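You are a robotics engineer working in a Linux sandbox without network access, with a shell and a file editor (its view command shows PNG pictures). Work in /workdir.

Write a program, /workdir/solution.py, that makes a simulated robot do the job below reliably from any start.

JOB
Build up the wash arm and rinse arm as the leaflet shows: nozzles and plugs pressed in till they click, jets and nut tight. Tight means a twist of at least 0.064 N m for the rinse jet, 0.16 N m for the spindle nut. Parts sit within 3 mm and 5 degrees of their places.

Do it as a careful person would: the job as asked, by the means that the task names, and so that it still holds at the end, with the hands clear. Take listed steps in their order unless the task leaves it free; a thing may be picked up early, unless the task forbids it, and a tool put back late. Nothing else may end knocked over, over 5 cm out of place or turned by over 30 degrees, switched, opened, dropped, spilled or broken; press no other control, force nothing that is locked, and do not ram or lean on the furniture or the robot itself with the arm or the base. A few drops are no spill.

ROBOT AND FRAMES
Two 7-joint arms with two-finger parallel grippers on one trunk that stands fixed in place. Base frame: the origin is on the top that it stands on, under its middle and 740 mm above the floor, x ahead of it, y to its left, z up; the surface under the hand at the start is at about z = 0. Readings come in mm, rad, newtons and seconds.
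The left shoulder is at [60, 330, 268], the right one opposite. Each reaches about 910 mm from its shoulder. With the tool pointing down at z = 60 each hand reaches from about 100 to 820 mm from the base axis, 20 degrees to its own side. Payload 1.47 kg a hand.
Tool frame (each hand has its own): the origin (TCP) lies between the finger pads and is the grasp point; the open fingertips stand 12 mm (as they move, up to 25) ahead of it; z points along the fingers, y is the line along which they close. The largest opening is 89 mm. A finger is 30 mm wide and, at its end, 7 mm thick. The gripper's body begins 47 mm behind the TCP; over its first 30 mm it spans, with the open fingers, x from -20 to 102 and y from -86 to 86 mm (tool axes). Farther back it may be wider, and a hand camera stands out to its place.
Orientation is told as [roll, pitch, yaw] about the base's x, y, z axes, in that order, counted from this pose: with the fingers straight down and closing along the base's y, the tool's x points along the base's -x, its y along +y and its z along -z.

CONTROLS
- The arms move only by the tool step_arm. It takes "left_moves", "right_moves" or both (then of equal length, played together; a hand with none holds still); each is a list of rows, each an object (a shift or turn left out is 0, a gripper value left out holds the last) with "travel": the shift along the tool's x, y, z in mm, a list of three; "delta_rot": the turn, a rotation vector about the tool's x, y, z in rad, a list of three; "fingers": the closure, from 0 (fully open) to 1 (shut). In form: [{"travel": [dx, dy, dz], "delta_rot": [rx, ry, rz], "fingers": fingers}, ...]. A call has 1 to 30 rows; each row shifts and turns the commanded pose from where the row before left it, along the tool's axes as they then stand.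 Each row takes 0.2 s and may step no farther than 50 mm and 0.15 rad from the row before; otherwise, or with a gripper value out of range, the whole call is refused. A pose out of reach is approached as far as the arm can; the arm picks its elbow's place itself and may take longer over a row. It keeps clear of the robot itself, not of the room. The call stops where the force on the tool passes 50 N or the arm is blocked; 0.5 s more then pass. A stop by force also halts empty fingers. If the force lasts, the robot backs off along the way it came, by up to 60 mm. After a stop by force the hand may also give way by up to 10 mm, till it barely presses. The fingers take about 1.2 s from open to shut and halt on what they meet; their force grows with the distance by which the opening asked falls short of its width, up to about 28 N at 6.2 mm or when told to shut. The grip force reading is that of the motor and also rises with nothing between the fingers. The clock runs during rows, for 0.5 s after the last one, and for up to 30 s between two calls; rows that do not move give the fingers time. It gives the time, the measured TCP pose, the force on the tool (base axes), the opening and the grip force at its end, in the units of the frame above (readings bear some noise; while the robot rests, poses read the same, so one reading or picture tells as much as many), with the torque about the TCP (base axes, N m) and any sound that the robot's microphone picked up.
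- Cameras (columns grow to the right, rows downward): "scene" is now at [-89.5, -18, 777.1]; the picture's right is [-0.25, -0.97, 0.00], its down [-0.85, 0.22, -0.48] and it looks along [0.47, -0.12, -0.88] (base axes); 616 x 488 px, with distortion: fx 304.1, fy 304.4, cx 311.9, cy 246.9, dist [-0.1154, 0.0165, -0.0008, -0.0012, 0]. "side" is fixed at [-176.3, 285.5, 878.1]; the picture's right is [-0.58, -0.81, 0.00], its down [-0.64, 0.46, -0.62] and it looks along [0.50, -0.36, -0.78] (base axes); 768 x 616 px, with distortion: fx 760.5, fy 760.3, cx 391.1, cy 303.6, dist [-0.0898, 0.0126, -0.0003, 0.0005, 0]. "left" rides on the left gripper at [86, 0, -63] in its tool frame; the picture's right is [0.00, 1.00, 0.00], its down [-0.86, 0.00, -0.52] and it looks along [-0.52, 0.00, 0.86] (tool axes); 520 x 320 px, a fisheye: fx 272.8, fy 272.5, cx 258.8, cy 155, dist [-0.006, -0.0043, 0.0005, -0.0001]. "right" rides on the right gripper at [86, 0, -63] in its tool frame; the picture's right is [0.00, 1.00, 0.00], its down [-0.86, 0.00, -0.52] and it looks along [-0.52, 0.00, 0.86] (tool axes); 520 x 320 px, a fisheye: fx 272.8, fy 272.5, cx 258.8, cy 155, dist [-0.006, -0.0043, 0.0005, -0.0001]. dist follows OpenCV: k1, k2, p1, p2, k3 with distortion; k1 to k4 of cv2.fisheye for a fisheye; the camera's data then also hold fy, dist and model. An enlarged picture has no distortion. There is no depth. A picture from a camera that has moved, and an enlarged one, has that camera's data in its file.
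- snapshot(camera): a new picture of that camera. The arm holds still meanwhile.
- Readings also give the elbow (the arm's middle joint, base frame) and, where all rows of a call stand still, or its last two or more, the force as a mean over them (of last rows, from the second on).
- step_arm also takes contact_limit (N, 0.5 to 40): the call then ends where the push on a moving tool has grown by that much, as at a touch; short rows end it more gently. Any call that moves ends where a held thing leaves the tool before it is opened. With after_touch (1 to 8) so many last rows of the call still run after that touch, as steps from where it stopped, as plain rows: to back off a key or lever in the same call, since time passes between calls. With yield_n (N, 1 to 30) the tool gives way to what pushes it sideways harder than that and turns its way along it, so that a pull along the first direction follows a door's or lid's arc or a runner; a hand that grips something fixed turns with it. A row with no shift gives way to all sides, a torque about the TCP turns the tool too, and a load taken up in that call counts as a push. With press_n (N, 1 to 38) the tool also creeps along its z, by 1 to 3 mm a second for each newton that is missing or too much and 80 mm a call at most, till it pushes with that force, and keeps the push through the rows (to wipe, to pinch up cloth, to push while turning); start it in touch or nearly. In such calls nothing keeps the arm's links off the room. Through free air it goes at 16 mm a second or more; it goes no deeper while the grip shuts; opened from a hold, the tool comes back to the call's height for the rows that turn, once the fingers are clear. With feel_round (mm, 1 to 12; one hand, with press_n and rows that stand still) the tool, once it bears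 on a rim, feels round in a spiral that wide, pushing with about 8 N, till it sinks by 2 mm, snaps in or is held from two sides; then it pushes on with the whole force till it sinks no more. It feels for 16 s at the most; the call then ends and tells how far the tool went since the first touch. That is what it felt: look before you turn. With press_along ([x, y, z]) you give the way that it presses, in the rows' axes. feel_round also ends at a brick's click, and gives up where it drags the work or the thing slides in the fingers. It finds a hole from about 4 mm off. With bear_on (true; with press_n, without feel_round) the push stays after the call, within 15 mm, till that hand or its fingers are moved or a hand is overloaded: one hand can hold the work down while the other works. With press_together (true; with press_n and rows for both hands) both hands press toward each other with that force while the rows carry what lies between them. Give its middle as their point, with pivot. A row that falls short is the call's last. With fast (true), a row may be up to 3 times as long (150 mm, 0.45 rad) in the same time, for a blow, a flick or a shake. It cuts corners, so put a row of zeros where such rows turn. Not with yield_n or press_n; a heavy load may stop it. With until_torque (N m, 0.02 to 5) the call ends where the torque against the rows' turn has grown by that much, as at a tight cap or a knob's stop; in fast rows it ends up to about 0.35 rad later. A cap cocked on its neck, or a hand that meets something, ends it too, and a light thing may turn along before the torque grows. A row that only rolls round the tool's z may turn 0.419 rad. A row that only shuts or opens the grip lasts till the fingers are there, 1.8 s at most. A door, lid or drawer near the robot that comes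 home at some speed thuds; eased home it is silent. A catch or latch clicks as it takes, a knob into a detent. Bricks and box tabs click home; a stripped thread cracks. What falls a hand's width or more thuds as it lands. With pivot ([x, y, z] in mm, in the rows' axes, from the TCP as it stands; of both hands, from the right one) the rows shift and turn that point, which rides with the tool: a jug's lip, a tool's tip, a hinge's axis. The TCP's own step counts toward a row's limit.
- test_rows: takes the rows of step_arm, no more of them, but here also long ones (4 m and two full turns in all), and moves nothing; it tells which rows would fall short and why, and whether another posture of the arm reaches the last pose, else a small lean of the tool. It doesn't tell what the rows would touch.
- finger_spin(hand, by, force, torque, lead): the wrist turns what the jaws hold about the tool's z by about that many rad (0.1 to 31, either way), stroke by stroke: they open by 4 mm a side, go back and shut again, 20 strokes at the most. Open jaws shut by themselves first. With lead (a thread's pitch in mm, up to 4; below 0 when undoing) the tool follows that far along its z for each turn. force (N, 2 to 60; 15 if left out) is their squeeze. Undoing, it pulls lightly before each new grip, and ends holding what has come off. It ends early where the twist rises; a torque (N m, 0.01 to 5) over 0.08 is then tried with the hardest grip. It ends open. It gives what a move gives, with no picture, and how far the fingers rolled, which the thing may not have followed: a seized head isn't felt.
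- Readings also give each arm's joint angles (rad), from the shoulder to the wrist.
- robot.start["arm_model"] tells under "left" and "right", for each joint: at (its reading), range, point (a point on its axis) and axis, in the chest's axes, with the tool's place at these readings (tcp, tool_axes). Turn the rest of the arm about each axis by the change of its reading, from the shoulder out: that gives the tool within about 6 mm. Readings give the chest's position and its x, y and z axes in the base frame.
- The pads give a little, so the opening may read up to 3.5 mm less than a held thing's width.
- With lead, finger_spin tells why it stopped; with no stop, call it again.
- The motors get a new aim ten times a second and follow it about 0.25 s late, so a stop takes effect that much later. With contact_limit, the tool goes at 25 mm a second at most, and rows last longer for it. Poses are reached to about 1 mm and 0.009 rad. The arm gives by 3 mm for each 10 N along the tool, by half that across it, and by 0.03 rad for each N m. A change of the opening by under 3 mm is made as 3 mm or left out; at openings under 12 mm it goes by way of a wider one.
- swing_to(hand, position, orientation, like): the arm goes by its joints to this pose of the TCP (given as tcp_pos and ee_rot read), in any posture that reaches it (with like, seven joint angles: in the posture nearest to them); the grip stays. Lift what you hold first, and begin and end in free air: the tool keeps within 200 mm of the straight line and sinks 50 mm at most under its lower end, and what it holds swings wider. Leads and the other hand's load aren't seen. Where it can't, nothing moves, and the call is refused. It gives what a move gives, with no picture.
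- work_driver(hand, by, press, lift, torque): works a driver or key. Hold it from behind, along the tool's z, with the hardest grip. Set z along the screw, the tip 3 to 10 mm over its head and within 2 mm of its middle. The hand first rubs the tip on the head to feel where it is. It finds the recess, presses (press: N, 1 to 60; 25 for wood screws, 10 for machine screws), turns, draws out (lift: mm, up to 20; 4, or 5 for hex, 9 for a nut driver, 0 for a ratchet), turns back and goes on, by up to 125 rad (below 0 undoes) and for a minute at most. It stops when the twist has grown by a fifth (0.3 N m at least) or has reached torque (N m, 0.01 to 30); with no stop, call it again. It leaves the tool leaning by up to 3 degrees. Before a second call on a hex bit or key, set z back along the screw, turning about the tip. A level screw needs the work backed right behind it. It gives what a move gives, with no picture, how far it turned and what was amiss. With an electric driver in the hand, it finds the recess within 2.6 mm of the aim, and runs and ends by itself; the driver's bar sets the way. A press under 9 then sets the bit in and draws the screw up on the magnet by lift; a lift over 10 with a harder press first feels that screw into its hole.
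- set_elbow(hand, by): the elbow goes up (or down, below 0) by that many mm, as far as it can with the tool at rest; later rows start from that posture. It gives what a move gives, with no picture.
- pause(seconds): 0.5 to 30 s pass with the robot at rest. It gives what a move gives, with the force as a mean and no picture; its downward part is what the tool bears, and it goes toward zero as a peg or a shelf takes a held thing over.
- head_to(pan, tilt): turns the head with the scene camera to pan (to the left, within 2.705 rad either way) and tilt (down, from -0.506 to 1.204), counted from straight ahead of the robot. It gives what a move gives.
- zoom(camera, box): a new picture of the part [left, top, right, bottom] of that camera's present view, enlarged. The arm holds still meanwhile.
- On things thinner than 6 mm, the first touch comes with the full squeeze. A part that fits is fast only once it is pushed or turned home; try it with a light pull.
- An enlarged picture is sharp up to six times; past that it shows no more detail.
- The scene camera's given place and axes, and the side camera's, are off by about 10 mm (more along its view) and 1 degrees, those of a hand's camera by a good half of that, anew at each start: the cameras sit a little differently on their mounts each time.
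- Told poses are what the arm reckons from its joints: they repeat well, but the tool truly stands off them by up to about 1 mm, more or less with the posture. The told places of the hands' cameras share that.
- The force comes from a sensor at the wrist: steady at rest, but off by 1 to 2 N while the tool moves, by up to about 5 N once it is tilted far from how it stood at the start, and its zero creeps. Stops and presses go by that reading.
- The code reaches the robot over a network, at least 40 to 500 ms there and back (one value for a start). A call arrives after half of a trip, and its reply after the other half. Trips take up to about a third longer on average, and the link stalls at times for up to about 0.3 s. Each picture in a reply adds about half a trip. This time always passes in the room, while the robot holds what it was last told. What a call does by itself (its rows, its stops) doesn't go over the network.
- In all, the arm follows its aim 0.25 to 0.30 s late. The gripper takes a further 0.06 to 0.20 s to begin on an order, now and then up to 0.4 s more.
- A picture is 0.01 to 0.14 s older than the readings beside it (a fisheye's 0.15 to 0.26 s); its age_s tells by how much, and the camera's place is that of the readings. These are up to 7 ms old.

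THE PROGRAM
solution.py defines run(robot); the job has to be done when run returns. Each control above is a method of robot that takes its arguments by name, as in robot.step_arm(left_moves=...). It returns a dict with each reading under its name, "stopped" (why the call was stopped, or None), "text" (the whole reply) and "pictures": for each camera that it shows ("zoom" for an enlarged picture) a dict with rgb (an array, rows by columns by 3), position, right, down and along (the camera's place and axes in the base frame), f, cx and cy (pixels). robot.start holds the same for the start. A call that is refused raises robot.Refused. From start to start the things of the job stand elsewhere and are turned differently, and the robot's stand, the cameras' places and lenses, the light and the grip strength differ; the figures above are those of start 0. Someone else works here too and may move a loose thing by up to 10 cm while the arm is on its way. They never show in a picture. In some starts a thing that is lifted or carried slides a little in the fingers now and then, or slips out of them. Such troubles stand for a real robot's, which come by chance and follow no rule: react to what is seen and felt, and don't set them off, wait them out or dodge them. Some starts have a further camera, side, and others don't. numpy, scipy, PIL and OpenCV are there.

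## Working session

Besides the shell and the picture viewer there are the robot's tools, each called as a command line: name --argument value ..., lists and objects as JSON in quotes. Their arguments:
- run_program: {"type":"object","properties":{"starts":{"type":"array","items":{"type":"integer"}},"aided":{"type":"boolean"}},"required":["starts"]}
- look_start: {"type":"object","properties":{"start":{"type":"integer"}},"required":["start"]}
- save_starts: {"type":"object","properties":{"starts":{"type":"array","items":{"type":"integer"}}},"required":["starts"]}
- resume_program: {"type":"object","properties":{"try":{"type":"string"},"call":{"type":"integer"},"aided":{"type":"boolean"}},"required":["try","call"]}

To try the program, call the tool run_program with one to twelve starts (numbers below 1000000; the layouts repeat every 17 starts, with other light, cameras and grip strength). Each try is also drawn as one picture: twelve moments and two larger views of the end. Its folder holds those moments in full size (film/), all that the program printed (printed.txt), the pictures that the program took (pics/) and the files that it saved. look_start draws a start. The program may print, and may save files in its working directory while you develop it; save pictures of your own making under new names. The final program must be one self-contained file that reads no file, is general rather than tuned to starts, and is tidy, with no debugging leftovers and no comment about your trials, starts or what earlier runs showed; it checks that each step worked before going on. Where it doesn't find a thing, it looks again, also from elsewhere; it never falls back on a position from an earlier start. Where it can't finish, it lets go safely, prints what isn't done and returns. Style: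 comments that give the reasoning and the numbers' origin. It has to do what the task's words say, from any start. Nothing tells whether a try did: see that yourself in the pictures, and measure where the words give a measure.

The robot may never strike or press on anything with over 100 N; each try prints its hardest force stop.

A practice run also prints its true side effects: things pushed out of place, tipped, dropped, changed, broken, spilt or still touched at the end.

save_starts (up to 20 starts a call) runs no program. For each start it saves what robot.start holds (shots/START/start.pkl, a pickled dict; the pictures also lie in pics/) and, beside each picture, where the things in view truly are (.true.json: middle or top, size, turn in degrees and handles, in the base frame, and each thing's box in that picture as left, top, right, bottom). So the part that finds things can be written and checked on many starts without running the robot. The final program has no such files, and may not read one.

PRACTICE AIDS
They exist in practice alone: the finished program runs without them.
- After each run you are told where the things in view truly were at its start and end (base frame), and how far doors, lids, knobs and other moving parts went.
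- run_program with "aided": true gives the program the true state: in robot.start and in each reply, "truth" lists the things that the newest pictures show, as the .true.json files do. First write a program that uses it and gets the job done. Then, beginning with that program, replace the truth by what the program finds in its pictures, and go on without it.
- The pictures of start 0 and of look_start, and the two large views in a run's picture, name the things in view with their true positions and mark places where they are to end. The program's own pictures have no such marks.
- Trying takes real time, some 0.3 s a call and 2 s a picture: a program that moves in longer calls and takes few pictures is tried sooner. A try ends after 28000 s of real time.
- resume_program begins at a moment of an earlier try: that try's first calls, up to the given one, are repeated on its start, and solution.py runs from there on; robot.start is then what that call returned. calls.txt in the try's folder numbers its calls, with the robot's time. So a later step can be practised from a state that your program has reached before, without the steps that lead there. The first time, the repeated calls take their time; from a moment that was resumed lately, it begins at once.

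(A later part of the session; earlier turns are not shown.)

```bash
cd /workdir; cat src/80_job.py
```

```text
# ---------------------------------------------------------------- the job

HOLD_AT = {WASH_ARM: 178, RINSE_ARM: 102}       # the wash arm is held at its end, the rinse arm between its jets


class Seat:
    """Where a part belongs: on the manifold's axis with its lower end at `height`, or in the arm's hole at `reach`."""

    def __init__(self, scene, kind, height, bar=None, reach=0.0):
        self.scene, self.kind, self.height, self.bar, self.reach = scene, kind, height, bar, reach
        self.pad_gap = 3.0 if bar else 1.5                  # a part that is pressed in may slide a little in the pads
        self.hold_at = -np.sign(reach) * (135 if abs(reach) == 70 else HOLD_AT.get(bar, 0))     # keeps the hands apart
        self.fastens = bool(bar) or kind is NUT             # a ring or an arm need only lie there
        self.part, self.done = None, False                  # a part may lie on it without being home

    @property
    def base(self):
        return next(part for part in self.scene.built if part.kind is self.bar) if self.bar else self.scene.manifold

    def pose(self):
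        if self.bar:
            return self.base.pose * Pose([self.reach, 0, self.kind.middle + self.height])
        return Pose(level(self.base.pose.p) + UP * (self.height + self.kind.middle), self.scene.home(self.kind))

    def goals(self):
        return [self.pose() * Pose([0, 0, 0], about_z(a)) for a in np.radians(range(0, 360, 180 if self.kind in ARMS else 30))]

    def hands(self, nearer_first):
        """Each hand fills the wash arm's holes on its own side, while the other holds the other end."""
        return [HANDS[self.reach < 0]] if self.bar is WASH_ARM else nearer_first

    def takes(self, held):
        """Whether a part is so far into its hole that it may be fast there, or so far down the spindle that it can be left."""
        offset = held.pose.p - self.pose().p
        return norm(level(offset)) < 8 and offset[2] < (10 if self.fastens else 25)

    def put(self, part, pose):
        """Notes that a part now lies on it."""
        self.clear()
        self.part, part.pose, part.close = part, pose, True
        self.base.carried.append(part)
        self.scene.built.append(part)
        self.scene.update_work()

    def clear(self):
        if self.part:
            self.base.carried.remove(self.part)
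            self.scene.built.remove(self.part)
        self.part = None

    def look(self):
        """Finds out whether a part lies on it, or has stopped short of it: in the hole, or on a step of the spindle."""
        self.clear()
        pose = self.pose()
        steps = (0, 4, 8) if self.bar else {0, 8, 20 * (self.kind is BUSH), max(SHOULDER_TOP - self.height, 0)}
        pictures = self.scene.views(pose.p + max(steps) / 2 * UP, min(self.kind.radius, 80) + 20 + max(steps) / 2, 200, self.base)
        views, firmness = [(picture, picture.hidden) for picture in pictures], stiffness([3, 3, 3], [0.1, 0.1, 0.3])
        found = max((Part(self.kind, *fit_widely(views, self.kind.features, pose + step * UP, firmness, (5, 3, 2, 1.2, 0.8)))
                     for step in steps), key=lambda part: part.share)
        print('  on seat?', found.pose.p - pose.p, found, self.kind in ARMS or max(coloured(*view, found) for view in views), 'pic', pictures[0].index)  #DEV
        if found.share > 0.55 and (self.kind in ARMS or max(coloured(*view, found) for view in views) > 0.3):
            self.put(found, found.pose)
            # The wash arm's bore is wide, as the bush goes into it; so it still has to be centred.
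            self.done = not self.fastens and self.kind is not WASH_ARM and found.pose.p[2] - pose.p[2] < 1.5 and found.tilt() < 4
        return bool(self.part)

    def __str__(self):
        return self.kind.name + (f" at {self.reach:+.0f} mm" if self.bar else "")


class Job:
    def __init__(self, robot):
        self.rig = Rig(robot)
        self.eyes = Eyes(self.rig)
        self.scene = scene = Scene(self.rig, self.eyes)
        self.planner = Planner(self.rig, scene)
        self.hands = Hands(self.rig, self.eyes, scene, self.planner)
        # The leaflet's order. Heights on the spindle add up the parts' own; in the arms they count from the hub's middle.
        # The inner jets come first, so that the hand that holds the arm is never near the one that turns.
        self.seats = ([Seat(scene, kind, height) for kind, height in ((SEAL, 39), (THRUST, 48), (WASH_ARM, 56), (BUSH, 60))]
                      + [Seat(scene, NOZZLE, -3, WASH_ARM, reach) for reach in (60, 100, 140, -60, -100, -140)]
                      + [Seat(scene, PLUG, -3, WASH_ARM, reach) for reach in (-180, 180)]
                      + [Seat(scene, SPACER, 91), Seat(scene, RINSE_ARM, 107)]
                      + [Seat(scene, JET, -1.3, RINSE_ARM, reach) for reach in (70, -70, 135, -135)]
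                      + [Seat(scene, TOP_WASHER, 125), Seat(scene, NUT, 134.3)])

    def set_up(self):
        self.eyes.find_bench()
        for hand in HANDS:
            self.rig.park(hand)
        self.eyes.calibrate()
        self.scene.fixtures = [solid.moved(self.eyes.bench) for solid in (*RACKS.values(), *RESTS, MAT, TABLE)]
        self.scene.survey()

    def candidates(self, kind, seat):
        """The loose parts of a kind, the handiest first."""
        def cost(part):
            room = min([norm(part.pose.p - other.pose.p) for other in self.scene.loose if other is not part] + [60])
            return (part.tilt() > 30) - 0.5 * part.close - room / 60 - 2 * min(part.share, 0.6) + norm(part.pose.p - seat.pose().p) / 600

        return sorted((part for part in self.scene.loose if part.kind is kind), key=cost)

    def blocker(self, part, plan):
        """The first thing to move so that `plan`, told which parts to disregard, finds a way."""
        skin = np.concatenate([solid.skin(8) for solid in part.solids()])
        others = [other for other in self.scene.loose if other is not part and not apart(skin, other.solids(), 110)]
        others.sort(key=lambda other: min(solid.distance(skin).min() for solid in other.solids()))
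        return next((others[count] for count in range(min(len(others), 4)) if plan(others[:count + 1])), None)

    def improve(self, part, wish, useful=lambda part: True, depth=2):
        """One step toward having a part upright at a free and useful spot. Gives whether there was one to take."""
        if not part.close:
            try:
                self.scene.measure(part)
                return True
            except NoWay:
                pass
        elif plan := self.planner.better_place(part, wish, useful):
            self.hands.relocate(*plan)
            return True
        other = depth and self.blocker(part, lambda without: self.planner.better_place(part, wish, useful, without))
        print('blocker of', part, ':', other)  #DEV
        return bool(other) and self.improve(other, other.pose.p, depth=depth - 1)

    def turn_bar(self, bar, axes):
        """Turns a fitted arm about the spindle by one of its ends, the one nearer to the robot first."""
        for side in sorted((1, -1), key=lambda side: side * (bar.pose.x[0] + axes[0, 0])):
            reach = side * HOLD_AT[bar.kind]
            for hand in self.scene.hands_for(bar.pose([reach, 0, 0])):
                if next(self.planner.on_bar(hand, bar, reach), None):
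                    self.rig.park(OTHER[hand])
                    self.hands.steady(hand, bar, reach, axes)
                    self.hands.let_go(hand)
                    return True
        return False

    def uncover(self, part):
        """Turns a fitted arm away from a part that has come to lie under it or close beside it."""
        for bar in self.scene.bars():
            along, across, _ = bar.pose.local(part.pose.p)
            if abs(across) < 60 and abs(along) < bar.kind.radius + 60:
                return self.turn_bar(bar, about_z(-0.6 * np.sign(along * across)) @ bar.pose.R)
        return False

    def fetch(self, seat):
        """A grasp with which a part can go on the seat. Parts are sought, measured, stood up and moved as that needs."""
        ways, search = self.planner.ways_to(seat), self.scene.search(seat.kind)
        for _ in range(20):
            candidates = self.candidates(seat.kind, seat)
            for part in candidates:
                def useful(moved):
                    return self.planner.can_take(moved, ways, seat.hands(self.scene.hands_for(moved.pose.p)), part)

                if part.close and (grasp := self.planner.to_seat(part, seat)):
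                    return grasp
                if self.improve(part, (part.pose.p + seat.pose().p) / 2, useful):
                    break
            else:
                if not any(self.uncover(part) for part in candidates) and not next(search, False):
                    break
        raise Trouble(f"no {seat.kind.name} is to be had")

    def clear_under(self, zone):
        """Moves the parts that an arm would hang over."""
        stuck = []
        for _ in range(30):
            under = [part for part in self.scene.loose if part.kind in SMALL_KINDS and part not in stuck
                     and (np.abs(self.scene.manifold.pose.local(part.pose.p)[:2]) < zone - 4).all()]
            if not under:
                return
            if not self.improve(under[0], under[0].pose.p):
                stuck.append(under[0])

    def bring(self, seat):
        """Brings a part over its seat. Gives the grasp and the part's goal."""
        rig, scene, hands = self.rig, self.scene, self.hands
        if seat.kind in ARMS:
            self.clear_under(WASH_ZONE if seat.kind is WASH_ARM else RINSE_ZONE)
        grasp = self.fetch(seat)
        hands.pick(grasp)
        if seat.bar:
            try:        # the part waits low where it is, unless the hand is then in the other's way
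                hands.steady(OTHER[grasp.hand], seat.base, seat.hold_at, scene.home(seat.bar))
            except NoWay:
                if hands.grip[OTHER[grasp.hand]]:
                    raise
                rig.park(grasp.hand)
                hands.steady(OTHER[grasp.hand], seat.base, seat.hold_at, scene.home(seat.bar))
        goals = self.planner.placings(grasp, seat.goals(), alone=False)
        if not goals:
            raise NoWay(f"the {grasp.hand} hand doesn't reach the seat")
        # The seat is measured again by the hand that will fit the part, as the two arms' reckonings differ.
        # A spray arm would hide the manifold from straight above.
        goal, base = goals[0], seat.base
        aside = 45 * goal.y * np.sign(goal.y @ (SHOULDER[grasp.hand] - goal.p)) * (seat.kind in ARMS)
        picture = hands.carry(grasp, goal, aside)
        pose, share = scene.refit([picture], base, upright(1.5, 0.01), held=[hands.held(grasp)])
        if share > 0.45:    # the manifold is known by touch, and little of it shows here, so this finding counts half
            goal = pose * base.pose.inverse() * goal if seat.bar else goal + (pose.p - base.pose.p) / 2
        elif share > 0 and not seat.bar:
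            raise Trouble("the manifold isn't where it was")
        return grasp, goal

    def take_in_place(self, seat):
        """Takes hold of a part that lies on its seat without being home. Gives the grasp and the part's goal."""
        grasp = self.planner.to_seat(seat.part, seat)
        if not grasp:
            raise NoWay(f"neither hand can take the {seat.kind.name} where it is")
        if seat.bar:
            self.rig.park(grasp.hand)
            self.hands.steady(OTHER[grasp.hand], seat.base, seat.hold_at, self.scene.home(seat.bar))
        else:
            self.rig.park(OTHER[grasp.hand])
        self.hands.take(grasp)
        pose, home = seat.part.pose, seat.pose()
        place = [*pose.p[:2], home.p[2]] if seat.fastens else home.p
        return grasp, home if seat.kind in ARMS else Pose(place, shortest_turn(pose.z, UP) @ pose.R)

    def mount(self, seat):
        hands, kind = self.hands, seat.kind
        grasp, goal = self.take_in_place(seat) if seat.part else self.bring(seat)
        if seat.bar is WASH_ARM:
            hands.press_in(grasp, goal)
        elif kind is JET:       # both are turned to about twice the twist that counts as tight
            hands.screw_in(grasp, goal, 7.6, 3.7, 0.14)
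        elif kind is NUT:
            hands.screw_in(grasp, goal, 12.1, 7.5, 0.3)
        else:
            hands.thread(grasp, goal)
        seat.put(grasp.part, seat.pose() if kind in ARMS else Pose(seat.pose().p, goal.R))
        seat.done = seat.fastens        # the click or the twist has told
        hands.let_go(grasp.hand)
        if seat.bar:
            hands.let_go(OTHER[grasp.hand])
        elif not seat.done:
            lies = hands.confirm(grasp.hand, seat.part, stiffness([1, 1, 1], 0.03), least=0.35)
            if lies.p[2] - seat.pose().p[2] > 3 or angle_between(lies.z, UP) > np.radians(5):
                raise Trouble(f"the {kind.name} isn't right down")
            seat.done = True

    def line_up(self):
        """Turning the nut may take the arms along, so at the end they are brought back into line."""
        for _ in range(3):
            self.scene.survey()
            off = [bar for bar in self.scene.bars() if angle_between(bar.pose.x, self.scene.home(bar.kind)[:, 0]) > np.radians(2.5)]
            if not off:
                return
            for bar in off[::-1]:
                self.turn_bar(bar, self.scene.home(bar.kind))
        raise Trouble("the arms don't stay in line")

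    def free_hands(self, seat, dropped):
        """Lets go of what is fitted or stuck, and puts a carried part down."""
        rig, scene, hands = self.rig, self.scene, self.hands
        carried = None
        for hand in sorted(HANDS, key=lambda h: bool(hands.grip[h] and hands.grip[h].part in scene.bars())):
            grasp = hands.grip[hand]
            if not grasp:
                hands.back_out(hand)
            elif (dropped or grasp.part in scene.loose + scene.built or abs(rig.opening(hand) - grasp.width) > 7
                  or seat and seat.takes(hands.held(grasp)) and (not seat.fastens or hands.is_fast(hand))):
                hands.let_go(hand)
            else:
                carried = grasp
                rig.rise(hand)
        if carried:
            rig.park(OTHER[carried.hand])
            hands.put_down(carried, self.planner.put_aside(carried, carried.part.pose.p, bool) or carried.part.pose)

    def recover(self, seat, trouble):
        """Frees the hands and finds out how things stand."""
        if seat:
            self.scene.manifold.close = False       # it stands loose, and may have been dragged
        for _ in range(4):
            try:
                self.free_hands(seat, isinstance(trouble, Dropped))
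                if self.scene.fixtures:
                    self.scene.survey()
                if seat and not seat.done and seat.look():
                    self.scene.survey()     # the head took it for a loose part
                return
            except Trouble as another:
                print('  in recovery:', repr(another))  #DEV
                trouble = another

    def persist(self, step, seat=None, attempts=8):
        """Does a step, and after trouble tries it again. Gives whether it worked."""
        for attempt in range(attempts):
            self.planner.whim = 1.5 * (attempt > 1)
            try:
                step(seat) if seat else step()
                return True
            except Trouble as trouble:
                print(f"{seat or step.__name__}: {trouble}")
                print('TROUBLE', seat, repr(trouble), ckpt(self, f't{CALLS[0]}'))  #DEV
                self.recover(seat, trouble)
                if seat and seat.done:
                    return True
        return False

    def run(self):
        if self.persist(self.set_up, attempts=3):
            for seat in self.seats:
                print('=====', seat, 't', round(self.rig.state['time_s']), 'real', round(time.time() - T0), 'cpu', round(time.process_time()), ckpt(self, CALLS[0]))  #DEV
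                if not self.persist(self.mount, seat):
                    break
        left = [str(seat) for seat in self.seats if not seat.done]
        if not left and not self.persist(self.line_up, attempts=3):
            left = ["lining up the arms"]
        print("Not done: " + ", ".join(left) if left else "The wash arm and the rinse arm are built up.")
```

```bash
cd /workdir; cat src/75_handling.py
```

```text
# ---------------------------------------------------------------- handling

SPINDLE_TOP, SHOULDER_TOP = 146.4, 132.4        # the spindle is 8 mm thick between these heights, and 12 mm below
PITCH_OF_THREAD = 1.25                          # M8


class Hands:
    """Takes, carries and fits parts, and checks each of these steps."""

    def __init__(self, rig, eyes, scene, planner):
        self.rig, self.eyes, self.scene, self.planner = rig, eyes, scene, planner
        self.grip = dict.fromkeys(HANDS)        # the grasp that each hand has shut on
        self.zero = dict.fromkeys(HANDS)        # what its force sensor read when it last stood free at its present tilt
        self.level_at = 0.0                     # the height at which the hand that holds a fitted arm keeps it level

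    def confirm(self, hand, part, firmness, target=None, least=0.45):
        """Looks at a part from where the hand is, and gives its pose."""
        picture = self.eyes.shoot(hand, part.pose.p if target is None else target, min(part.kind.radius, 60) + 16)
        pose, share = self.scene.refit([picture], part, firmness)
        if share < least:
            part.close = False
            raise Trouble(f"the {part.kind.name} isn't where it should be")
        return pose

    def take(self, grasp):
        """Shuts a hand on a part, after a last look from just above it."""
        rig, hand, part = self.rig, grasp.hand, grasp.part
        print('take', hand, part, 'lean', np.degrees(angle_between(grasp.tool().z, -UP)).round(), (grasp.way.pitch, round(grasp.way.tilt), grasp.width), 'spot', grasp.hold.local(grasp.way.middle), grasp.opening, round(grasp.cost, 2))  #DEV
        rig.fingers(hand, grasp.opening)
        rig.go(hand, rig.space(hand).above(grasp.approach()), grasp.approach(), grasp.tool())
        if part in self.scene.bars():   # on the spindle it lies level but may have swung; the two arms' reckonings differ a little
            firmness = upright(0.8, 0.05)
        else:                           # one picture can't tell height from distance, so the height is kept
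            firmness = stiffness([2, 2, 0.05], [0.005, 0.005, 0.05])
        part.move(self.confirm(hand, part, firmness, grasp.tool()([0, 0, 20])))
        self.zero[hand] = rig.force(hand)

        tool, approach = grasp.tool(), grasp.approach()
        down = unit(tool.p - approach.p)
        # The arm's reckoning may be 1 mm off; where the pads have to go right down to the table, they feel for it.
        to_table = not apart(tool(hand_skin(grasp.opening)), self.scene.fixtures, PAD_GAP + 0.8)
        touched = rig.move(hand, [approach], 5, contact_limit=8)
        if not touched:
            rig.settle(hand, approach)
            touched = rig.feel(hand, down, 22 + 2.5 * to_table, [22], step=2)
        short = (tool.p - rig.pose(hand).p) @ down
        if touched and short > 2:
            part.close = False
            raise Trouble(f"the fingers met something beside the {part.kind.name}")
        rig.settle(hand, tool + down * -(short + 0.5) * touched)
        print('  touched', touched, to_table, round(short, 2), rig.pose(hand).p - tool.p)  #DEV
        self.grip[hand] = grasp
        # Rubber goes oval in a full grip, and the seal has to stay round to pass over its boss.
        rig.fingers(hand, grasp.width - 5 if part.kind is SEAL else 0)
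        rig.rest(hand, 1)
        print('  grip', rig.opening(hand), grasp.width, rig.state[hand + '_gripper_force'], rig.force(hand))  #DEV
        if not -7 < rig.opening(hand) - grasp.width < 2:
            part.close = False
            raise Trouble(f"the fingers didn't shut on the {part.kind.name}")

    def back_out(self, hand):
        across = self.rig.pose(hand).y
        self.rig.shift(hand, unit(UP - (UP @ across) * across) * 20, 5)
        self.rig.rise(hand)

    def let_go(self, hand):
        grasp, self.grip[hand], self.rig.load[hand] = self.grip[hand], None, NO_BALLS
        self.rig.fingers(hand, grasp.opening)
        self.back_out(hand)

    def pick(self, grasp):
        rig, hand, part = self.rig, grasp.hand, grasp.part
        rig.park(OTHER[hand])
        self.take(grasp)
        self.scene.loose.remove(part)
        skin = np.concatenate([solid.skin(4) for solid in part.solids()])
        for other in self.scene.loose:      # what leaned on it will now lie differently
            other.close &= apart(skin, other.solids(), 1.5)
        rig.load[hand] = grasp.load()
        rig.shift(hand, UP * 14, 3)
        rig.rise(hand)

    def held(self, grasp):
        """The part where the hand now holds it."""
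        return Part(grasp.part.kind, self.rig.pose(grasp.hand) * grasp.hold.inverse(), close=True)

    def carry(self, grasp, goal, aside=0.0):
        """Brings a part over its goal. There, or shifted `aside`, it is looked at, as it may have slid or turned
        between the pads. Gives the picture."""
        rig, hand, kind = self.rig, grasp.hand, grasp.part.kind
        hover = rig.space(hand).above(goal * grasp.hold)
        rig.go(hand, hover + aside, hover, *grasp.at(goal), step=25 if kind in ARMS else 45)
        if rig.opening(hand) < grasp.width - 7:
            raise Dropped(f"the {kind.name} has left the fingers")
        tool, start = rig.pose(hand), self.held(grasp).pose
        picture = self.eyes.shoot(hand, start.p - 12 * UP - aside / 2, min(kind.radius, 50) + 32)
        views, self.zero[hand] = [(picture, picture.hidden)], rig.force(hand)
        pose, share, _ = fit(views, kind.features, start, stiffness([0.7, 0.2, 0.7], [0.003, 0.03, 0.003], tool.R), (3, 2, 1.2, 0.8))
        print('  in hand', (pose.p - start.p) @ tool.R, np.degrees(turn_of(pose.R @ start.R.T)) @ tool.R, round(share, 2), 'w', rig.opening(hand), 'pic', picture.index)  #DEV
        LOG[picture.index]['held'] = (kind.name, start.p, start.R)  #DEV
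        if share < (0.5 if kind is SEAL else 0.75):     # the squeezed seal never fits well
            firmness = stiffness([3, 0.2, 3], [0.003, 0.15, 0.003], tool.R)
            fits = [fit(views, kind.features, start.turned(turn(tool.y * angle), start.p) + -drop * UP, firmness, (4, 3, 2, 1.2, 0.8))
                    for angle in (0, -0.2, 0.2) for drop in np.arange(-3, 2 * kind.band + 4, 3)]
            slid = max(fits, key=lambda entry: entry[1])
            print('  slid?', (slid[0].p - start.p) @ tool.R, np.degrees(turn_of(slid[0].R @ start.R.T)) @ tool.R, round(slid[1], 2))  #DEV
            if slid[1] > share + 0.15:
                pose, share, _ = slid
        if share > 0.55 and (norm(pose.p - start.p) > (3.5 if kind is SEAL else 1.8) or norm(turn_of(pose.R @ start.R.T)) > 0.035):
            grasp.hold = pose.inverse() * tool
            rig.load[hand] = grasp.load()
            if not self.planner.still_fits(grasp, goal):
                raise Trouble(f"the {kind.name} has slid in the fingers")
        return picture

    def height(self, grasp, goal):
        return self.rig.pose(grasp.hand).p[2] - (goal * grasp.hold).p[2]

    def lower(self, grasp, goal, to, wary=(), limit=3.0):
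        """Lowers a part till it is `to` mm above its goal, or touches. Gives whether it touched."""
        height = self.height(grasp, goal)
        touched = height > to + 0.5 and self.rig.feel(grasp.hand, -UP, height - to, [height - at for at in wary], limit=limit)
        print('  lower', round(height, 1), '->', round(to, 1), touched, self.rig.pose(grasp.hand).p - (goal * grasp.hold).p, self.push(grasp.hand))  #DEV
        return touched

    def come_over(self, grasp, goal, height):
        """Lowers a part to some height straight above its goal. Gives whether it touched on the way."""
        def aim_down():
            self.rig.settle(grasp.hand, goal * grasp.hold + self.height(grasp, goal) * UP)

        aim_down()
        if self.lower(grasp, goal, height):
            return True
        aim_down()
        return False

    def put_down(self, grasp, goal):
        part = grasp.part
        print('put down at', goal.p)  #DEV
        self.carry(grasp, goal)
        if not self.come_over(grasp, goal, 8):
            self.lower(grasp, goal, -6, [3, -3])
        part.pose, part.close = goal, not grasp.way.tilt        # one that lies may roll
        self.scene.loose.append(part)
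        self.let_go(grasp.hand)
        if part.close:
            part.pose = self.confirm(grasp.hand, part, stiffness([2, 2, 0.05], [0.005, 0.005, 0.1]))

    def relocate(self, grasp, goal):
        self.pick(grasp)
        self.put_down(grasp, goal)

    def steady(self, hand, bar, reach, axes):
        """Holds a fitted arm by one end, as it would see-saw under 2 N, and swings it into line with some axes."""
        grasp = next(self.planner.on_bar(hand, bar, reach), None)
        if not grasp:
            raise NoWay(f"the {hand} hand can't hold the {bar.kind.name}")
        self.take(grasp)
        swing, start = wrap(heading(axes[:, 0]) - heading(bar.pose.x)), self.rig.pose(hand)
        print('  swivel', np.degrees(swing))  #DEV
        arc = [start.turned(about_z(a), bar.pose.p) for a in np.linspace(0, swing, 2 + int(abs(swing) / 0.04))]
        if abs(swing) > 0.012 and self.rig.move(hand, arc[1:], 14, contact_limit=15):
            raise Trouble(f"the {bar.kind.name} doesn't turn freely")
        bar.move(Pose([*self.scene.manifold.pose.p[:2], bar.pose.p[2]], axes))
        self.scene.update_work()
        self.level_at = self.rig.pose(hand).p[2]

    def push(self, hand):
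        return self.rig.force(hand) - self.zero[hand]

    def bear(self, hand, force):
        """Sets the push on a held part to so many newtons, straight down, so that a chamfer can lead it sideways.
        A hand that holds the arm's far end takes up its share of the lever, and keeps the arm level."""
        rig, holder = self.rig, OTHER[hand]
        change = force * UP - self.push(hand)
        changes = {hand: (change, 0)}
        if self.grip[holder]:       # the arm tips about its washer's edge; a part that slides builds up 0.7 of the force
            near, far = (abs(self.grip[holder].part.pose.local(rig.pose(h).p)[0]) for h in (hand, holder))
            lever = 0.7 * (near - 20) / (far + 20)
            changes[holder] = lever * change[2] * UP - level(self.push(holder)), (self.level_at - rig.pose(holder).p[2]) * UP
        rig.nudge(changes)
        print('   bear', round(force, 1), rig.pose(hand).p, self.push(hand), *([round(rig.pose(holder).p[2] - self.level_at, 1), self.push(holder)] if self.grip[holder] else []))  #DEV

    def ease(self, hand, most, done=lambda: False):
        """Pushes harder by 4 N a step, up to `most`, till it is `done`. Gives whether it came to that."""
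        at_most = 0
        for _ in range(30):
            push = self.push(hand)[2]
            at_most += push > most - 2
            if done() or at_most == 3:
                break
            self.bear(hand, min(max(push, 0) + 4, most))
        return done()

    def relax(self, hand):
        for _ in range(4):
            if norm(self.push(hand)) < 2.5 and not (self.grip[OTHER[hand]] and abs(self.push(OTHER[hand])[2]) > 3):
                break
            self.bear(hand, 0)

    def is_fast(self, hand):
        """Tries a held part with a light pull. Lifting the rinse arm by it takes only a good newton."""
        self.relax(hand)
        self.rig.nudge({hand: (np.zeros(3), 4 * UP)})
        fast = self.push(hand)[2] < -1
        print('   pull', self.push(hand), fast)  #DEV
        self.rig.nudge({hand: (np.zeros(3), -4 * UP)})
        return fast

    def work_down(self, grasp, goal, to, wary=()):
        """Lowers a part on the spindle till it is `to` mm above its seat, and eases it past the edges that it catches on.
        The most is asked of the bush: its chamfer may have to push the wash arm's hub aside, which takes about 10 N."""
        for _ in range(25):
            if not self.lower(grasp, goal, to, wary, limit=4.5):        # rubbing along the spindle reads up to 4 N
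                return
            past = max(self.height(grasp, goal) - 3, to + 0.5)
            freed = self.ease(grasp.hand, 20 if grasp.part.kind is BUSH else 10, lambda: self.height(grasp, goal) < past)
            self.relax(grasp.hand)
            if not freed:
                break
        raise Trouble(f"the {grasp.part.kind.name} doesn't go down the spindle")

    def centre(self, grasp, thickness):
        """Touches the spindle with a part's bore from four sides, and goes to the middle of that."""
        rig, hand, kind = self.rig, grasp.hand, grasp.part.kind
        middle, play = rig.pose(hand), kind.bore - thickness
        across = unit(level(middle.y))
        for way in (across, np.cross(UP, across)):
            for limit in (2.0, 3.5):        # the force reads 1 to 2 N off in motion, so a touch that comes early is false
                ends = []
                for side in (1, -1):
                    if not rig.feel(hand, side * way, play + 7, step=1, limit=limit):
                        raise Trouble(f"the {kind.name} isn't round the spindle")
                    ends.append((rig.pose(hand).p - middle.p) @ way)
                print('  centre', np.round(ends, 2))  #DEV
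                if ends[0] - ends[1] > 0.72 * play:
                    break
            middle = middle + np.mean(ends) * way
            rig.settle(hand, middle)

    def thread(self, grasp, goal):
        """Lowers a part over the spindle on to its seat. Where it ends up it has a millimetre of play or less, finer
        than the cameras tell; so it is first centred by touch, at a height where it has more."""
        kind = grasp.part.kind
        top, shoulder = np.array([SPINDLE_TOP, SHOULDER_TOP]) + kind.middle - goal.p[2]
        height, thickness, steps = {SEAL: (20, 12, [9]), WASH_ARM: (6, 12, []), BUSH: (top - 7, 8, [shoulder, 20])
                                    }.get(kind, (top - 7, 8, [shoulder]))
        if self.height(grasp, goal) < height:       # it was taken where it had stuck
            self.rig.shift(grasp.hand, (height - self.height(grasp, goal)) * UP, 4)
        self.come_over(grasp, goal, top + 6)
        self.work_down(grasp, goal, height, [top])
        self.centre(grasp, thickness)
        self.scene.manifold.blend(Pose(level(self.held(grasp).pose.p), self.scene.manifold.pose.R))
        self.work_down(grasp, goal, 4.5, steps)
        self.lower(grasp, goal, -5, [3, -3])

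    def enter(self, grasp, goal, rim, inside, force):
        """Leads a part's stem into its hole. At `rim` above the seat it would stand beside it, at `inside` it is in."""
        def height():
            return self.height(grasp, goal)

        if not self.come_over(grasp, goal, rim + 5):
            self.lower(grasp, goal, 0, [rim, inside])
        self.ease(grasp.hand, force, lambda: height() < inside - 2)
        if height() > (rim + inside) / 2:
            self.find_hole(grasp.hand)
            print('   after', (self.rig.pose(grasp.hand).p - (goal * grasp.hold).p), self.push(grasp.hand))  #DEV

    def find_hole(self, hand):
        self.relax(hand)
        reply = self.rig.call("step_arm", **{hand + "_moves": [STILL] * 2}, press_n=8, feel_round=4)
        print('  feel_round', [l for l in reply['text'].splitlines() if not l.startswith(('left_', 'right_', 'chest', 'head pan', 'time_s')) and 'joints allow' not in l])  #DEV

    def press_in(self, grasp, goal):
        """Presses a nozzle or plug into the wash arm till it clicks. Its stem is 10 mm long."""
        rig, hand = self.rig, grasp.hand

        def clicked():
            return "snap" in rig.heard

        rig.heard = ""
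        self.enter(grasp, goal, 10, 6.5, 10)
        self.ease(hand, 42, lambda: clicked() or self.height(grasp, goal) < -2.5)
        self.relax(hand)
        if not clicked() and self.height(grasp, goal) < 7:      # the pads slip at about 25 N, so the shut fingertips go on
            rig.fingers(hand, grasp.opening)
            rig.shift(hand, 30 * UP, 5)
            rig.fingers(hand, 0)
            if rig.feel(hand, -UP, 24, step=1.5):
                self.ease(hand, 42, clicked)
                self.relax(hand)
        if not clicked():
            raise Trouble(f"the {grasp.part.kind.name} didn't click")

    def screw_in(self, grasp, goal, rim, thread, torque):
        """Sets a jet or the nut on its thread, which begins `thread` mm above its seat, and turns it tight. It first
        gets half a turn under a light push, so that it stands by itself when finger_spin opens the jaws."""
        rig, hand, kind = self.rig, grasp.hand, grasp.part.kind
        self.enter(grasp, goal, rim, thread + 0.5, 5)
        rows = rig.roll_room(hand, np.pi)
        rig.play(hand, rows + [STILL] * 2, until_torque=torque)
        print('   rolled', len(rows), rig.pose(hand).p, self.push(hand), rig.joints(hand))  #DEV
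        if not self.is_fast(hand):
            raise Trouble(f"the {kind.name} didn't catch its thread")
        turned, whole = len(rows) * ROLL_STEP, 2 * np.pi * thread / PITCH_OF_THREAD
        while turned < whole + 6 * np.pi:
            reply = rig.call("finger_spin", hand=hand, by=24, force=15, torque=torque, lead=PITCH_OF_THREAD)
            turned += reply["fingers rolled"]
            print('   spin', reply["fingers rolled"], reply.get('strokes'), (rig.pose(hand).p - (goal * grasp.hold).p), 'of', whole, turned)  #DEV
            if reply["stopped"]:
                break
        if "rose to the torque" not in (reply["stopped"] or ""):
            raise Trouble(f"the {kind.name} didn't come tight")
        if turned < whole - 2 * np.pi:
            rig.call("finger_spin", hand=hand, by=-min(whole + 2 * np.pi, 31), force=30, lead=-PITCH_OF_THREAD)
            raise Trouble(f"the {kind.name} came tight too early")
```

```bash
cd /workdir; cat src/65_scene.py src/30_bench.py
```

```text
# ---------------------------------------------------------------- what is where

class Scene:
    """Keeps track of the manifold, of what is built on it and of the loose parts."""

    def __init__(self, rig, eyes):
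        self.rig, self.eyes = rig, eyes
        self.fixtures, self.manifold, self.built, self.loose = [], None, [], []
        self.wall_gap = 5.0

    def floor(self, points):
        """The height of what a part at these places would rest on."""
        return np.max([(np.abs(solid.pose.local(points)) < solid.half)[..., :2].all(-1) * (solid.pose.p[2] + solid.half[2])
                       for solid in self.fixtures], 0)

    def floors(self, point):
        """The levels that a part seen about here may rest on."""
        levels = {float(self.floor(point + 7 * toward(a))) for a in np.arange(4) * np.pi / 2}
        return sorted(levels | ({SOCKET_FLOOR} if RACK_TOP in levels else set()))

    def standing(self):
        return ([self.manifold] if self.manifold else []) + self.built

    def bars(self):
        return [part for part in self.built if part.kind in ARMS]

    def obstacles(self, *without):
        return (self.fixtures + [solid.grown(self.wall_gap) for solid in self.rig.room]
                + [solid for part in self.loose if part not in without for solid in part.bounds()]
                + [solid.grown(1) for part in self.standing() if part not in without for solid in part.solids()])

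    def tall(self, *without):
        """The solids that may hang over a loose part or hide it."""
        return [solid for part in self.standing() + [p for p in self.loose if p.kind in ARMS] if part not in without
                for solid in part.solids()]

    def hands_for(self, place):
        """Both hands, the nearer first."""
        return HANDS if place[1] > 0 else HANDS[::-1]

    def home(self, kind, manifold=None):
        """The axes of a fitted part. Seen from above, the leaflet has the arms crossed and midway between the
        manifold's four bolts; the wash arm is put across the bench, where each hand reaches one end."""
        yaw = heading(self.eyes.bench.x)
        return about_z(yaw + wrap(heading((manifold or self.manifold.pose).x) - yaw, np.pi / 2) + np.pi / 2 * (kind is WASH_ARM))

    def missing(self, kind):
        return kind.count - sum(part.kind is kind for part in self.loose + self.built)

    def off_limits(self, picture):
        """Hides the leaflet, whose drawings show the same parts, and the next work place."""
        picture.hidden = picture.cover([corners(solid.moved(self.eyes.bench)) for solid in SURROUNDINGS[2:]], 0)

    def find_steel(self, picture, flat, kind):
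        z, yaws = (0.0, np.arange(0, 90, 10)) if kind is MANIFOLD else (kind.middle + 12, np.arange(0, 180, 2))
        views, reaches = [(picture, picture.hidden)], (6, 4, 2.5, 1.5)
        firmness = upright(8, 0.3) if kind is MANIFOLD else stiffness([8, 8, 6], [0.04, 0.04, 0.1])
        pose, share, _ = max((fit(views, kind.features, start, firmness, reaches) for start in search_outline(flat, kind, z, np.radians(yaws))),
                             key=lambda entry: entry[1])
        if share < 0.6 and kind in ARMS:        # it may lean on something
            pose, share = fit_widely(views, kind.features, pose, stiffness([8, 8, 15], [0.1, 0.1, 0.05]), reaches)
        return Part(kind, pose, share)

    def find_small(self, views, flat, expected=()):
        """The small parts that the views show. They are sought at the patches of colour in an overhead picture, and where expected."""
        kinds = [kind for kind in SMALL_KINDS if sum(part.kind is kind for part in self.built) < kind.count]
        sights = [(kind, uv) for kind in kinds for uv in blobs(flat, kind)]
        for part in expected:
            uv = flat.project(part.pose.p)
            if not any(kind is part.kind and norm(uv - other) < 4 * flat.scale(part.pose.p) for kind, other in sights):
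                sights.append((part.kind, uv))
        found = [recognise(views, kind, (flat, uv), self.floors(flat.hit(uv, 22))) for kind, uv in sights]
        kept = []
        for part in sorted(found, key=lambda p: -p.share):
            if (part.share > 0.5 and max(coloured(*view, part) for view in views) > 0.3
                    and all(norm(level(part.pose.p - p.pose.p)) > 0.3 * (part.kind.width + p.kind.width) for p in kept)):
                kept.append(part)
        return kept

    def unhidden(self, picture, parts):
        """Marks what some parts cover in a picture from the head, and gives a coarser copy of it."""
        picture.hidden = picture.cover([body for part in parts for body in part.bodies()], 1)
        return overhead([picture], *self.eyes.bounds(), 0.55)

    def follow_built(self, picture):
        """Sees whether the manifold has been moved, and whether the arms on it have swung round."""
        pose, share = self.refit([picture], self.manifold, upright(2, 0.01), (4, 2.5, 1.5)) if self.manifold else (None, 0)
        if share > 0.5:
            self.manifold.blend(pose)
        else:
            found = self.find_steel(picture, self.unhidden(picture, []), MANIFOLD)
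            self.manifold = self.manifold or found
            if found.share > 0.35:
                self.manifold.move(Pose(found.pose.p, self.home(MANIFOLD, found.pose)))
                self.manifold.close = False
        for bar in self.bars()[::-1]:
            views = self.masks([picture], [other for other in self.bars() if other.pose.p[2] > bar.pose.p[2]])
            pose, share, _ = max((fit(views, bar.kind.features[:1], bar.pose.turned(about_z(a), bar.pose.p), stiffness(2, 0.04), (5, 3, 1.5))
                                  for a in np.radians(range(-90, 90, 3))), key=lambda entry: entry[1])
            swing = heading(pose.x) - heading(bar.pose.x)
            print('  swing', bar, np.degrees(wrap(swing)), share)  #DEV
            if share > 0.5 and abs(wrap(swing)) > 0.01:
                bar.move(bar.pose.turned(about_z(swing), bar.pose.p))

    def read(self, picture):
        """The loose parts in the head's picture."""
        steel = []
        for kind in ARMS:
            if not any(bar.kind is kind for bar in self.bars()):
                found = self.find_steel(picture, self.unhidden(picture, self.standing() + steel), kind)
                steel += [found] * (found.share > 0.5)
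        self.unhidden(picture, self.standing() + steel)
        return steel + self.find_small([(picture, picture.hidden)], overhead([picture], *self.eyes.bounds(), 0.7))

    def survey(self):
        """Looks the whole bench over with the head."""
        for hand in HANDS:
            self.rig.park(hand)
        picture = self.eyes.panorama()
        self.off_limits(picture)
        self.follow_built(picture)
        known, self.loose = self.loose, []
        for part in self.read(picture):
            same = [old for old in known if old.kind is part.kind and norm(old.pose.p - part.pose.p) < (15 if part.kind in ARMS else 7)]
            self.loose.append(same[0] if same and same[0].close and part.kind not in ARMS else part)
            known = [old for old in known if old not in same]
        for old in known:       # it may only be hidden from the head, so a hand will look there
            if self.missing(old.kind) > 0:
                self.loose.append(Part(old.kind, old.pose, 0.0))
        self.update_work()
        print('survey', self.manifold, self.loose)  #DEV
        if not self.manifold.close:
            self.manifold.close = True
            pictures = self.views(self.manifold.pose.p + 25 * UP, 115, 260, self.manifold)
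            pose, share = self.refit(pictures, self.manifold, upright(3, 0.03), (4, 2.5, 1.5, 1, 0.8))
            if share > 0.5:
                self.manifold.blend(pose)

    def search(self, kind):
        """Looks for a kind of part: with the head, then closely at the parts of the same colour, and then place by place
        with the hands' cameras, which see behind the built arms and the mast. It pauses whenever it may have found one."""
        def look_alikes():
            for part in [part for part in self.loose if part.kind.colour is kind.colour and not part.close]:
                with suppress(NoWay):
                    self.measure(part)
                    yield True

        self.survey()
        yield True
        yield from look_alikes()
        for place in self.eyes.bench([[x, y, 15] for y in (100, -100, 300, -300, 500, -500) for x in (100, -70, -240)]
                                     + [[290, y, 15] for y in (330, -330, 500, -500)]):
            with suppress(NoWay):
                pictures = self.views(place, 140, 270, count=1)
                found = ([self.find_steel(pictures[0], overhead(pictures, place - 160, place + 160, 0.55), kind)] if kind in ARMS
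                         else self.read_close(pictures, place, 120))
                found = [part for part in found if part.share > 0.5 and all(norm(level(part.pose.p - p.pose.p)) > 14 for p in self.loose)]
                print('sweep', place, found)  #DEV
                self.loose += found
                if any(part.kind.colour is kind.colour for part in found):
                    yield from look_alikes()

    def update_work(self):
        self.rig.work = [solid for part in self.standing() for solid in part.solids()]

    def masks(self, pictures, parts, above=-np.inf):
        """Pairs each picture with the mask of some parts; of their bodies, only those that reach above a level count."""
        bodies = [body for part in parts for body in part.bodies() if body[:, 2].max() > above]
        return [(picture, picture.cover(bodies, 3)) for picture in pictures]

    def views(self, target, radius, distance, subject=None, count=2):
        """A steep and a slanting picture of a place, by the nearer hand that has a view of it."""
        solids = self.tall(*[subject, *subject.carried] if subject else []) if count > 1 else []
        for hand in self.hands_for(target):
            self.rig.park(OTHER[hand])
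            self.rig.fingers(hand, max(self.rig.opening(hand), 40))
            try:
                pictures = []
                for slant in ((0, 28), (36, 48))[:count]:
                    pictures.append(self.eyes.view(hand, target, radius, distance, slant, solids, *pictures))
                return pictures
            except NoWay:
                continue
        raise NoWay("neither hand has a view of this place")

    def read_close(self, pictures, place, radius):
        """The small parts round a place in a hand's pictures."""
        large = self.standing() + [part for part in self.loose if part.kind in ARMS]
        for picture in pictures:
            self.off_limits(picture)
        views = self.masks(pictures, large)
        flat = overhead(pictures[:1], place - radius - 25, place + radius + 25, 1.0)
        flat.hidden = flat.cover([body for part in large for body in part.bodies()], 0)
        expected = [part for part in self.loose if part.kind in SMALL_KINDS and norm(level(part.pose.p - place)) < radius - 5]
        found = [part for part in self.find_small(views, flat, expected) if norm(level(part.pose.p - place)) < radius]
        for i, part in enumerate(found):
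            others = [other for other in found if other is not part]
            if any(norm(other.pose.p - part.pose.p) < other.kind.radius + part.kind.radius + 12 for other in others):
                sight = flat, flat.project(part.pose.p)
                found[i] = recognise(self.masks(pictures, large + others), part.kind, sight, self.floors(part.pose.p))
        return found

    def inspect(self, place):
        """Measures the small parts round a place with a hand's camera, and forgets those that aren't there."""
        found = self.read_close(self.views(place, 55, 185), place, 45)
        self.loose = found + [part for part in self.loose if part.kind in ARMS or (
            norm(level(part.pose.p - place)) > 20 and all(norm(level(part.pose.p - new.pose.p)) > 14 for new in found))]
        print('inspect', place, found)  #DEV

    def refit(self, pictures, part, firmness, reaches=(3, 2, 1.2, 0.8), held=()):
        """The pose of a known part in new pictures, and the share of its outline that they show there."""
        in_socket = part in self.loose and part.heights()[0] < self.floor(part.pose.p) - 5
        others = [other for other in self.loose + (self.built if part in self.built else self.standing()) if other is not part]
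        pose, share = fit_widely(self.masks(pictures, others + list(held), part.pose.p[2] + 1), part.kind.features, part.pose,
                                 firmness, reaches, RACK_TOP if in_socket else -np.inf)
        print('  refit', part, 'by', pose.p - part.pose.p, np.degrees(turn_of(pose.R @ part.pose.R.T)), round(share, 2), 'pic', pictures[0].index)  #DEV
        return pose, share

    def measure(self, part):
        """Measures a loose part with a hand's camera, and forgets it if it isn't there."""
        if part.kind in SMALL_KINDS:
            return self.inspect(part.pose.p)
        pose, share = self.refit(self.views(part.pose.p, 115, 260, part), part, stiffness(4, 0.04), (6, 4, 2.5, 1.5, 1, 0.8))
        self.loose.remove(part)
        if share > 0.4:     # an arm that lies a little on its side is taken as level, since the pads right it as they shut
            self.loose.append(Part(part.kind, Pose(pose.p, shortest_turn(pose.y, np.cross(UP, pose.x)) @ pose.R), share, close=True))

# ---------------------------------------------------------------- the bench

MAT_TOP, RACK_TOP, SOCKET_FLOOR = 8.0, 20.0, 10.0       # a part in a rack's hole sits with its lower end at the last
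CLUTTER_TOP = 44.0      # no loose part stands higher than this

# What is fixed, in the frame of the mat (origin on the table under its middle), measured in calibrated pictures.
MAT = Solid([-170, -340, 0], [170, 340, MAT_TOP])
RACKS = {"left": Solid([-80, 176, MAT_TOP], [70, 320, RACK_TOP]), "right": Solid([-80, -322, MAT_TOP], [15, -230, RACK_TOP])}
RESTS = [Solid([x - 31, y - 5, MAT_TOP], [x + 31, y + 5, 16]) for x, y in ((-130, 20), (-130, -180), (122, 218), (122, -18))]
TABLE = Solid([-900, -1500, -100], [900, 900, 0])
SURROUNDINGS = [
    Solid([-1500, 600, -100], [900, 900, 2000]),                                    # the wall on the left
    Solid([420, -1500, -100], [900, 900, 2000]),                                    # the wall ahead
    Solid([0, -225, -5], [200, 225, 315], Pose([188, 0, 0], about_y(0.52))),        # the leaflet on its stand
    Solid([-400, -1500, 0], [300, -630, 400])]                                      # the next work place
# The head's mast between the arms, in the base frame: the plate that sticks out ahead, the foot, the pole and the head.
MAST = [Solid([-160, -28, 106], [81, 28, 124]), cylinder(52, 0, 106), Solid([-220, -50, 0], [25, 50, 760]),
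        Solid([-260, -110, 700], [-20, 110, 950])]
```

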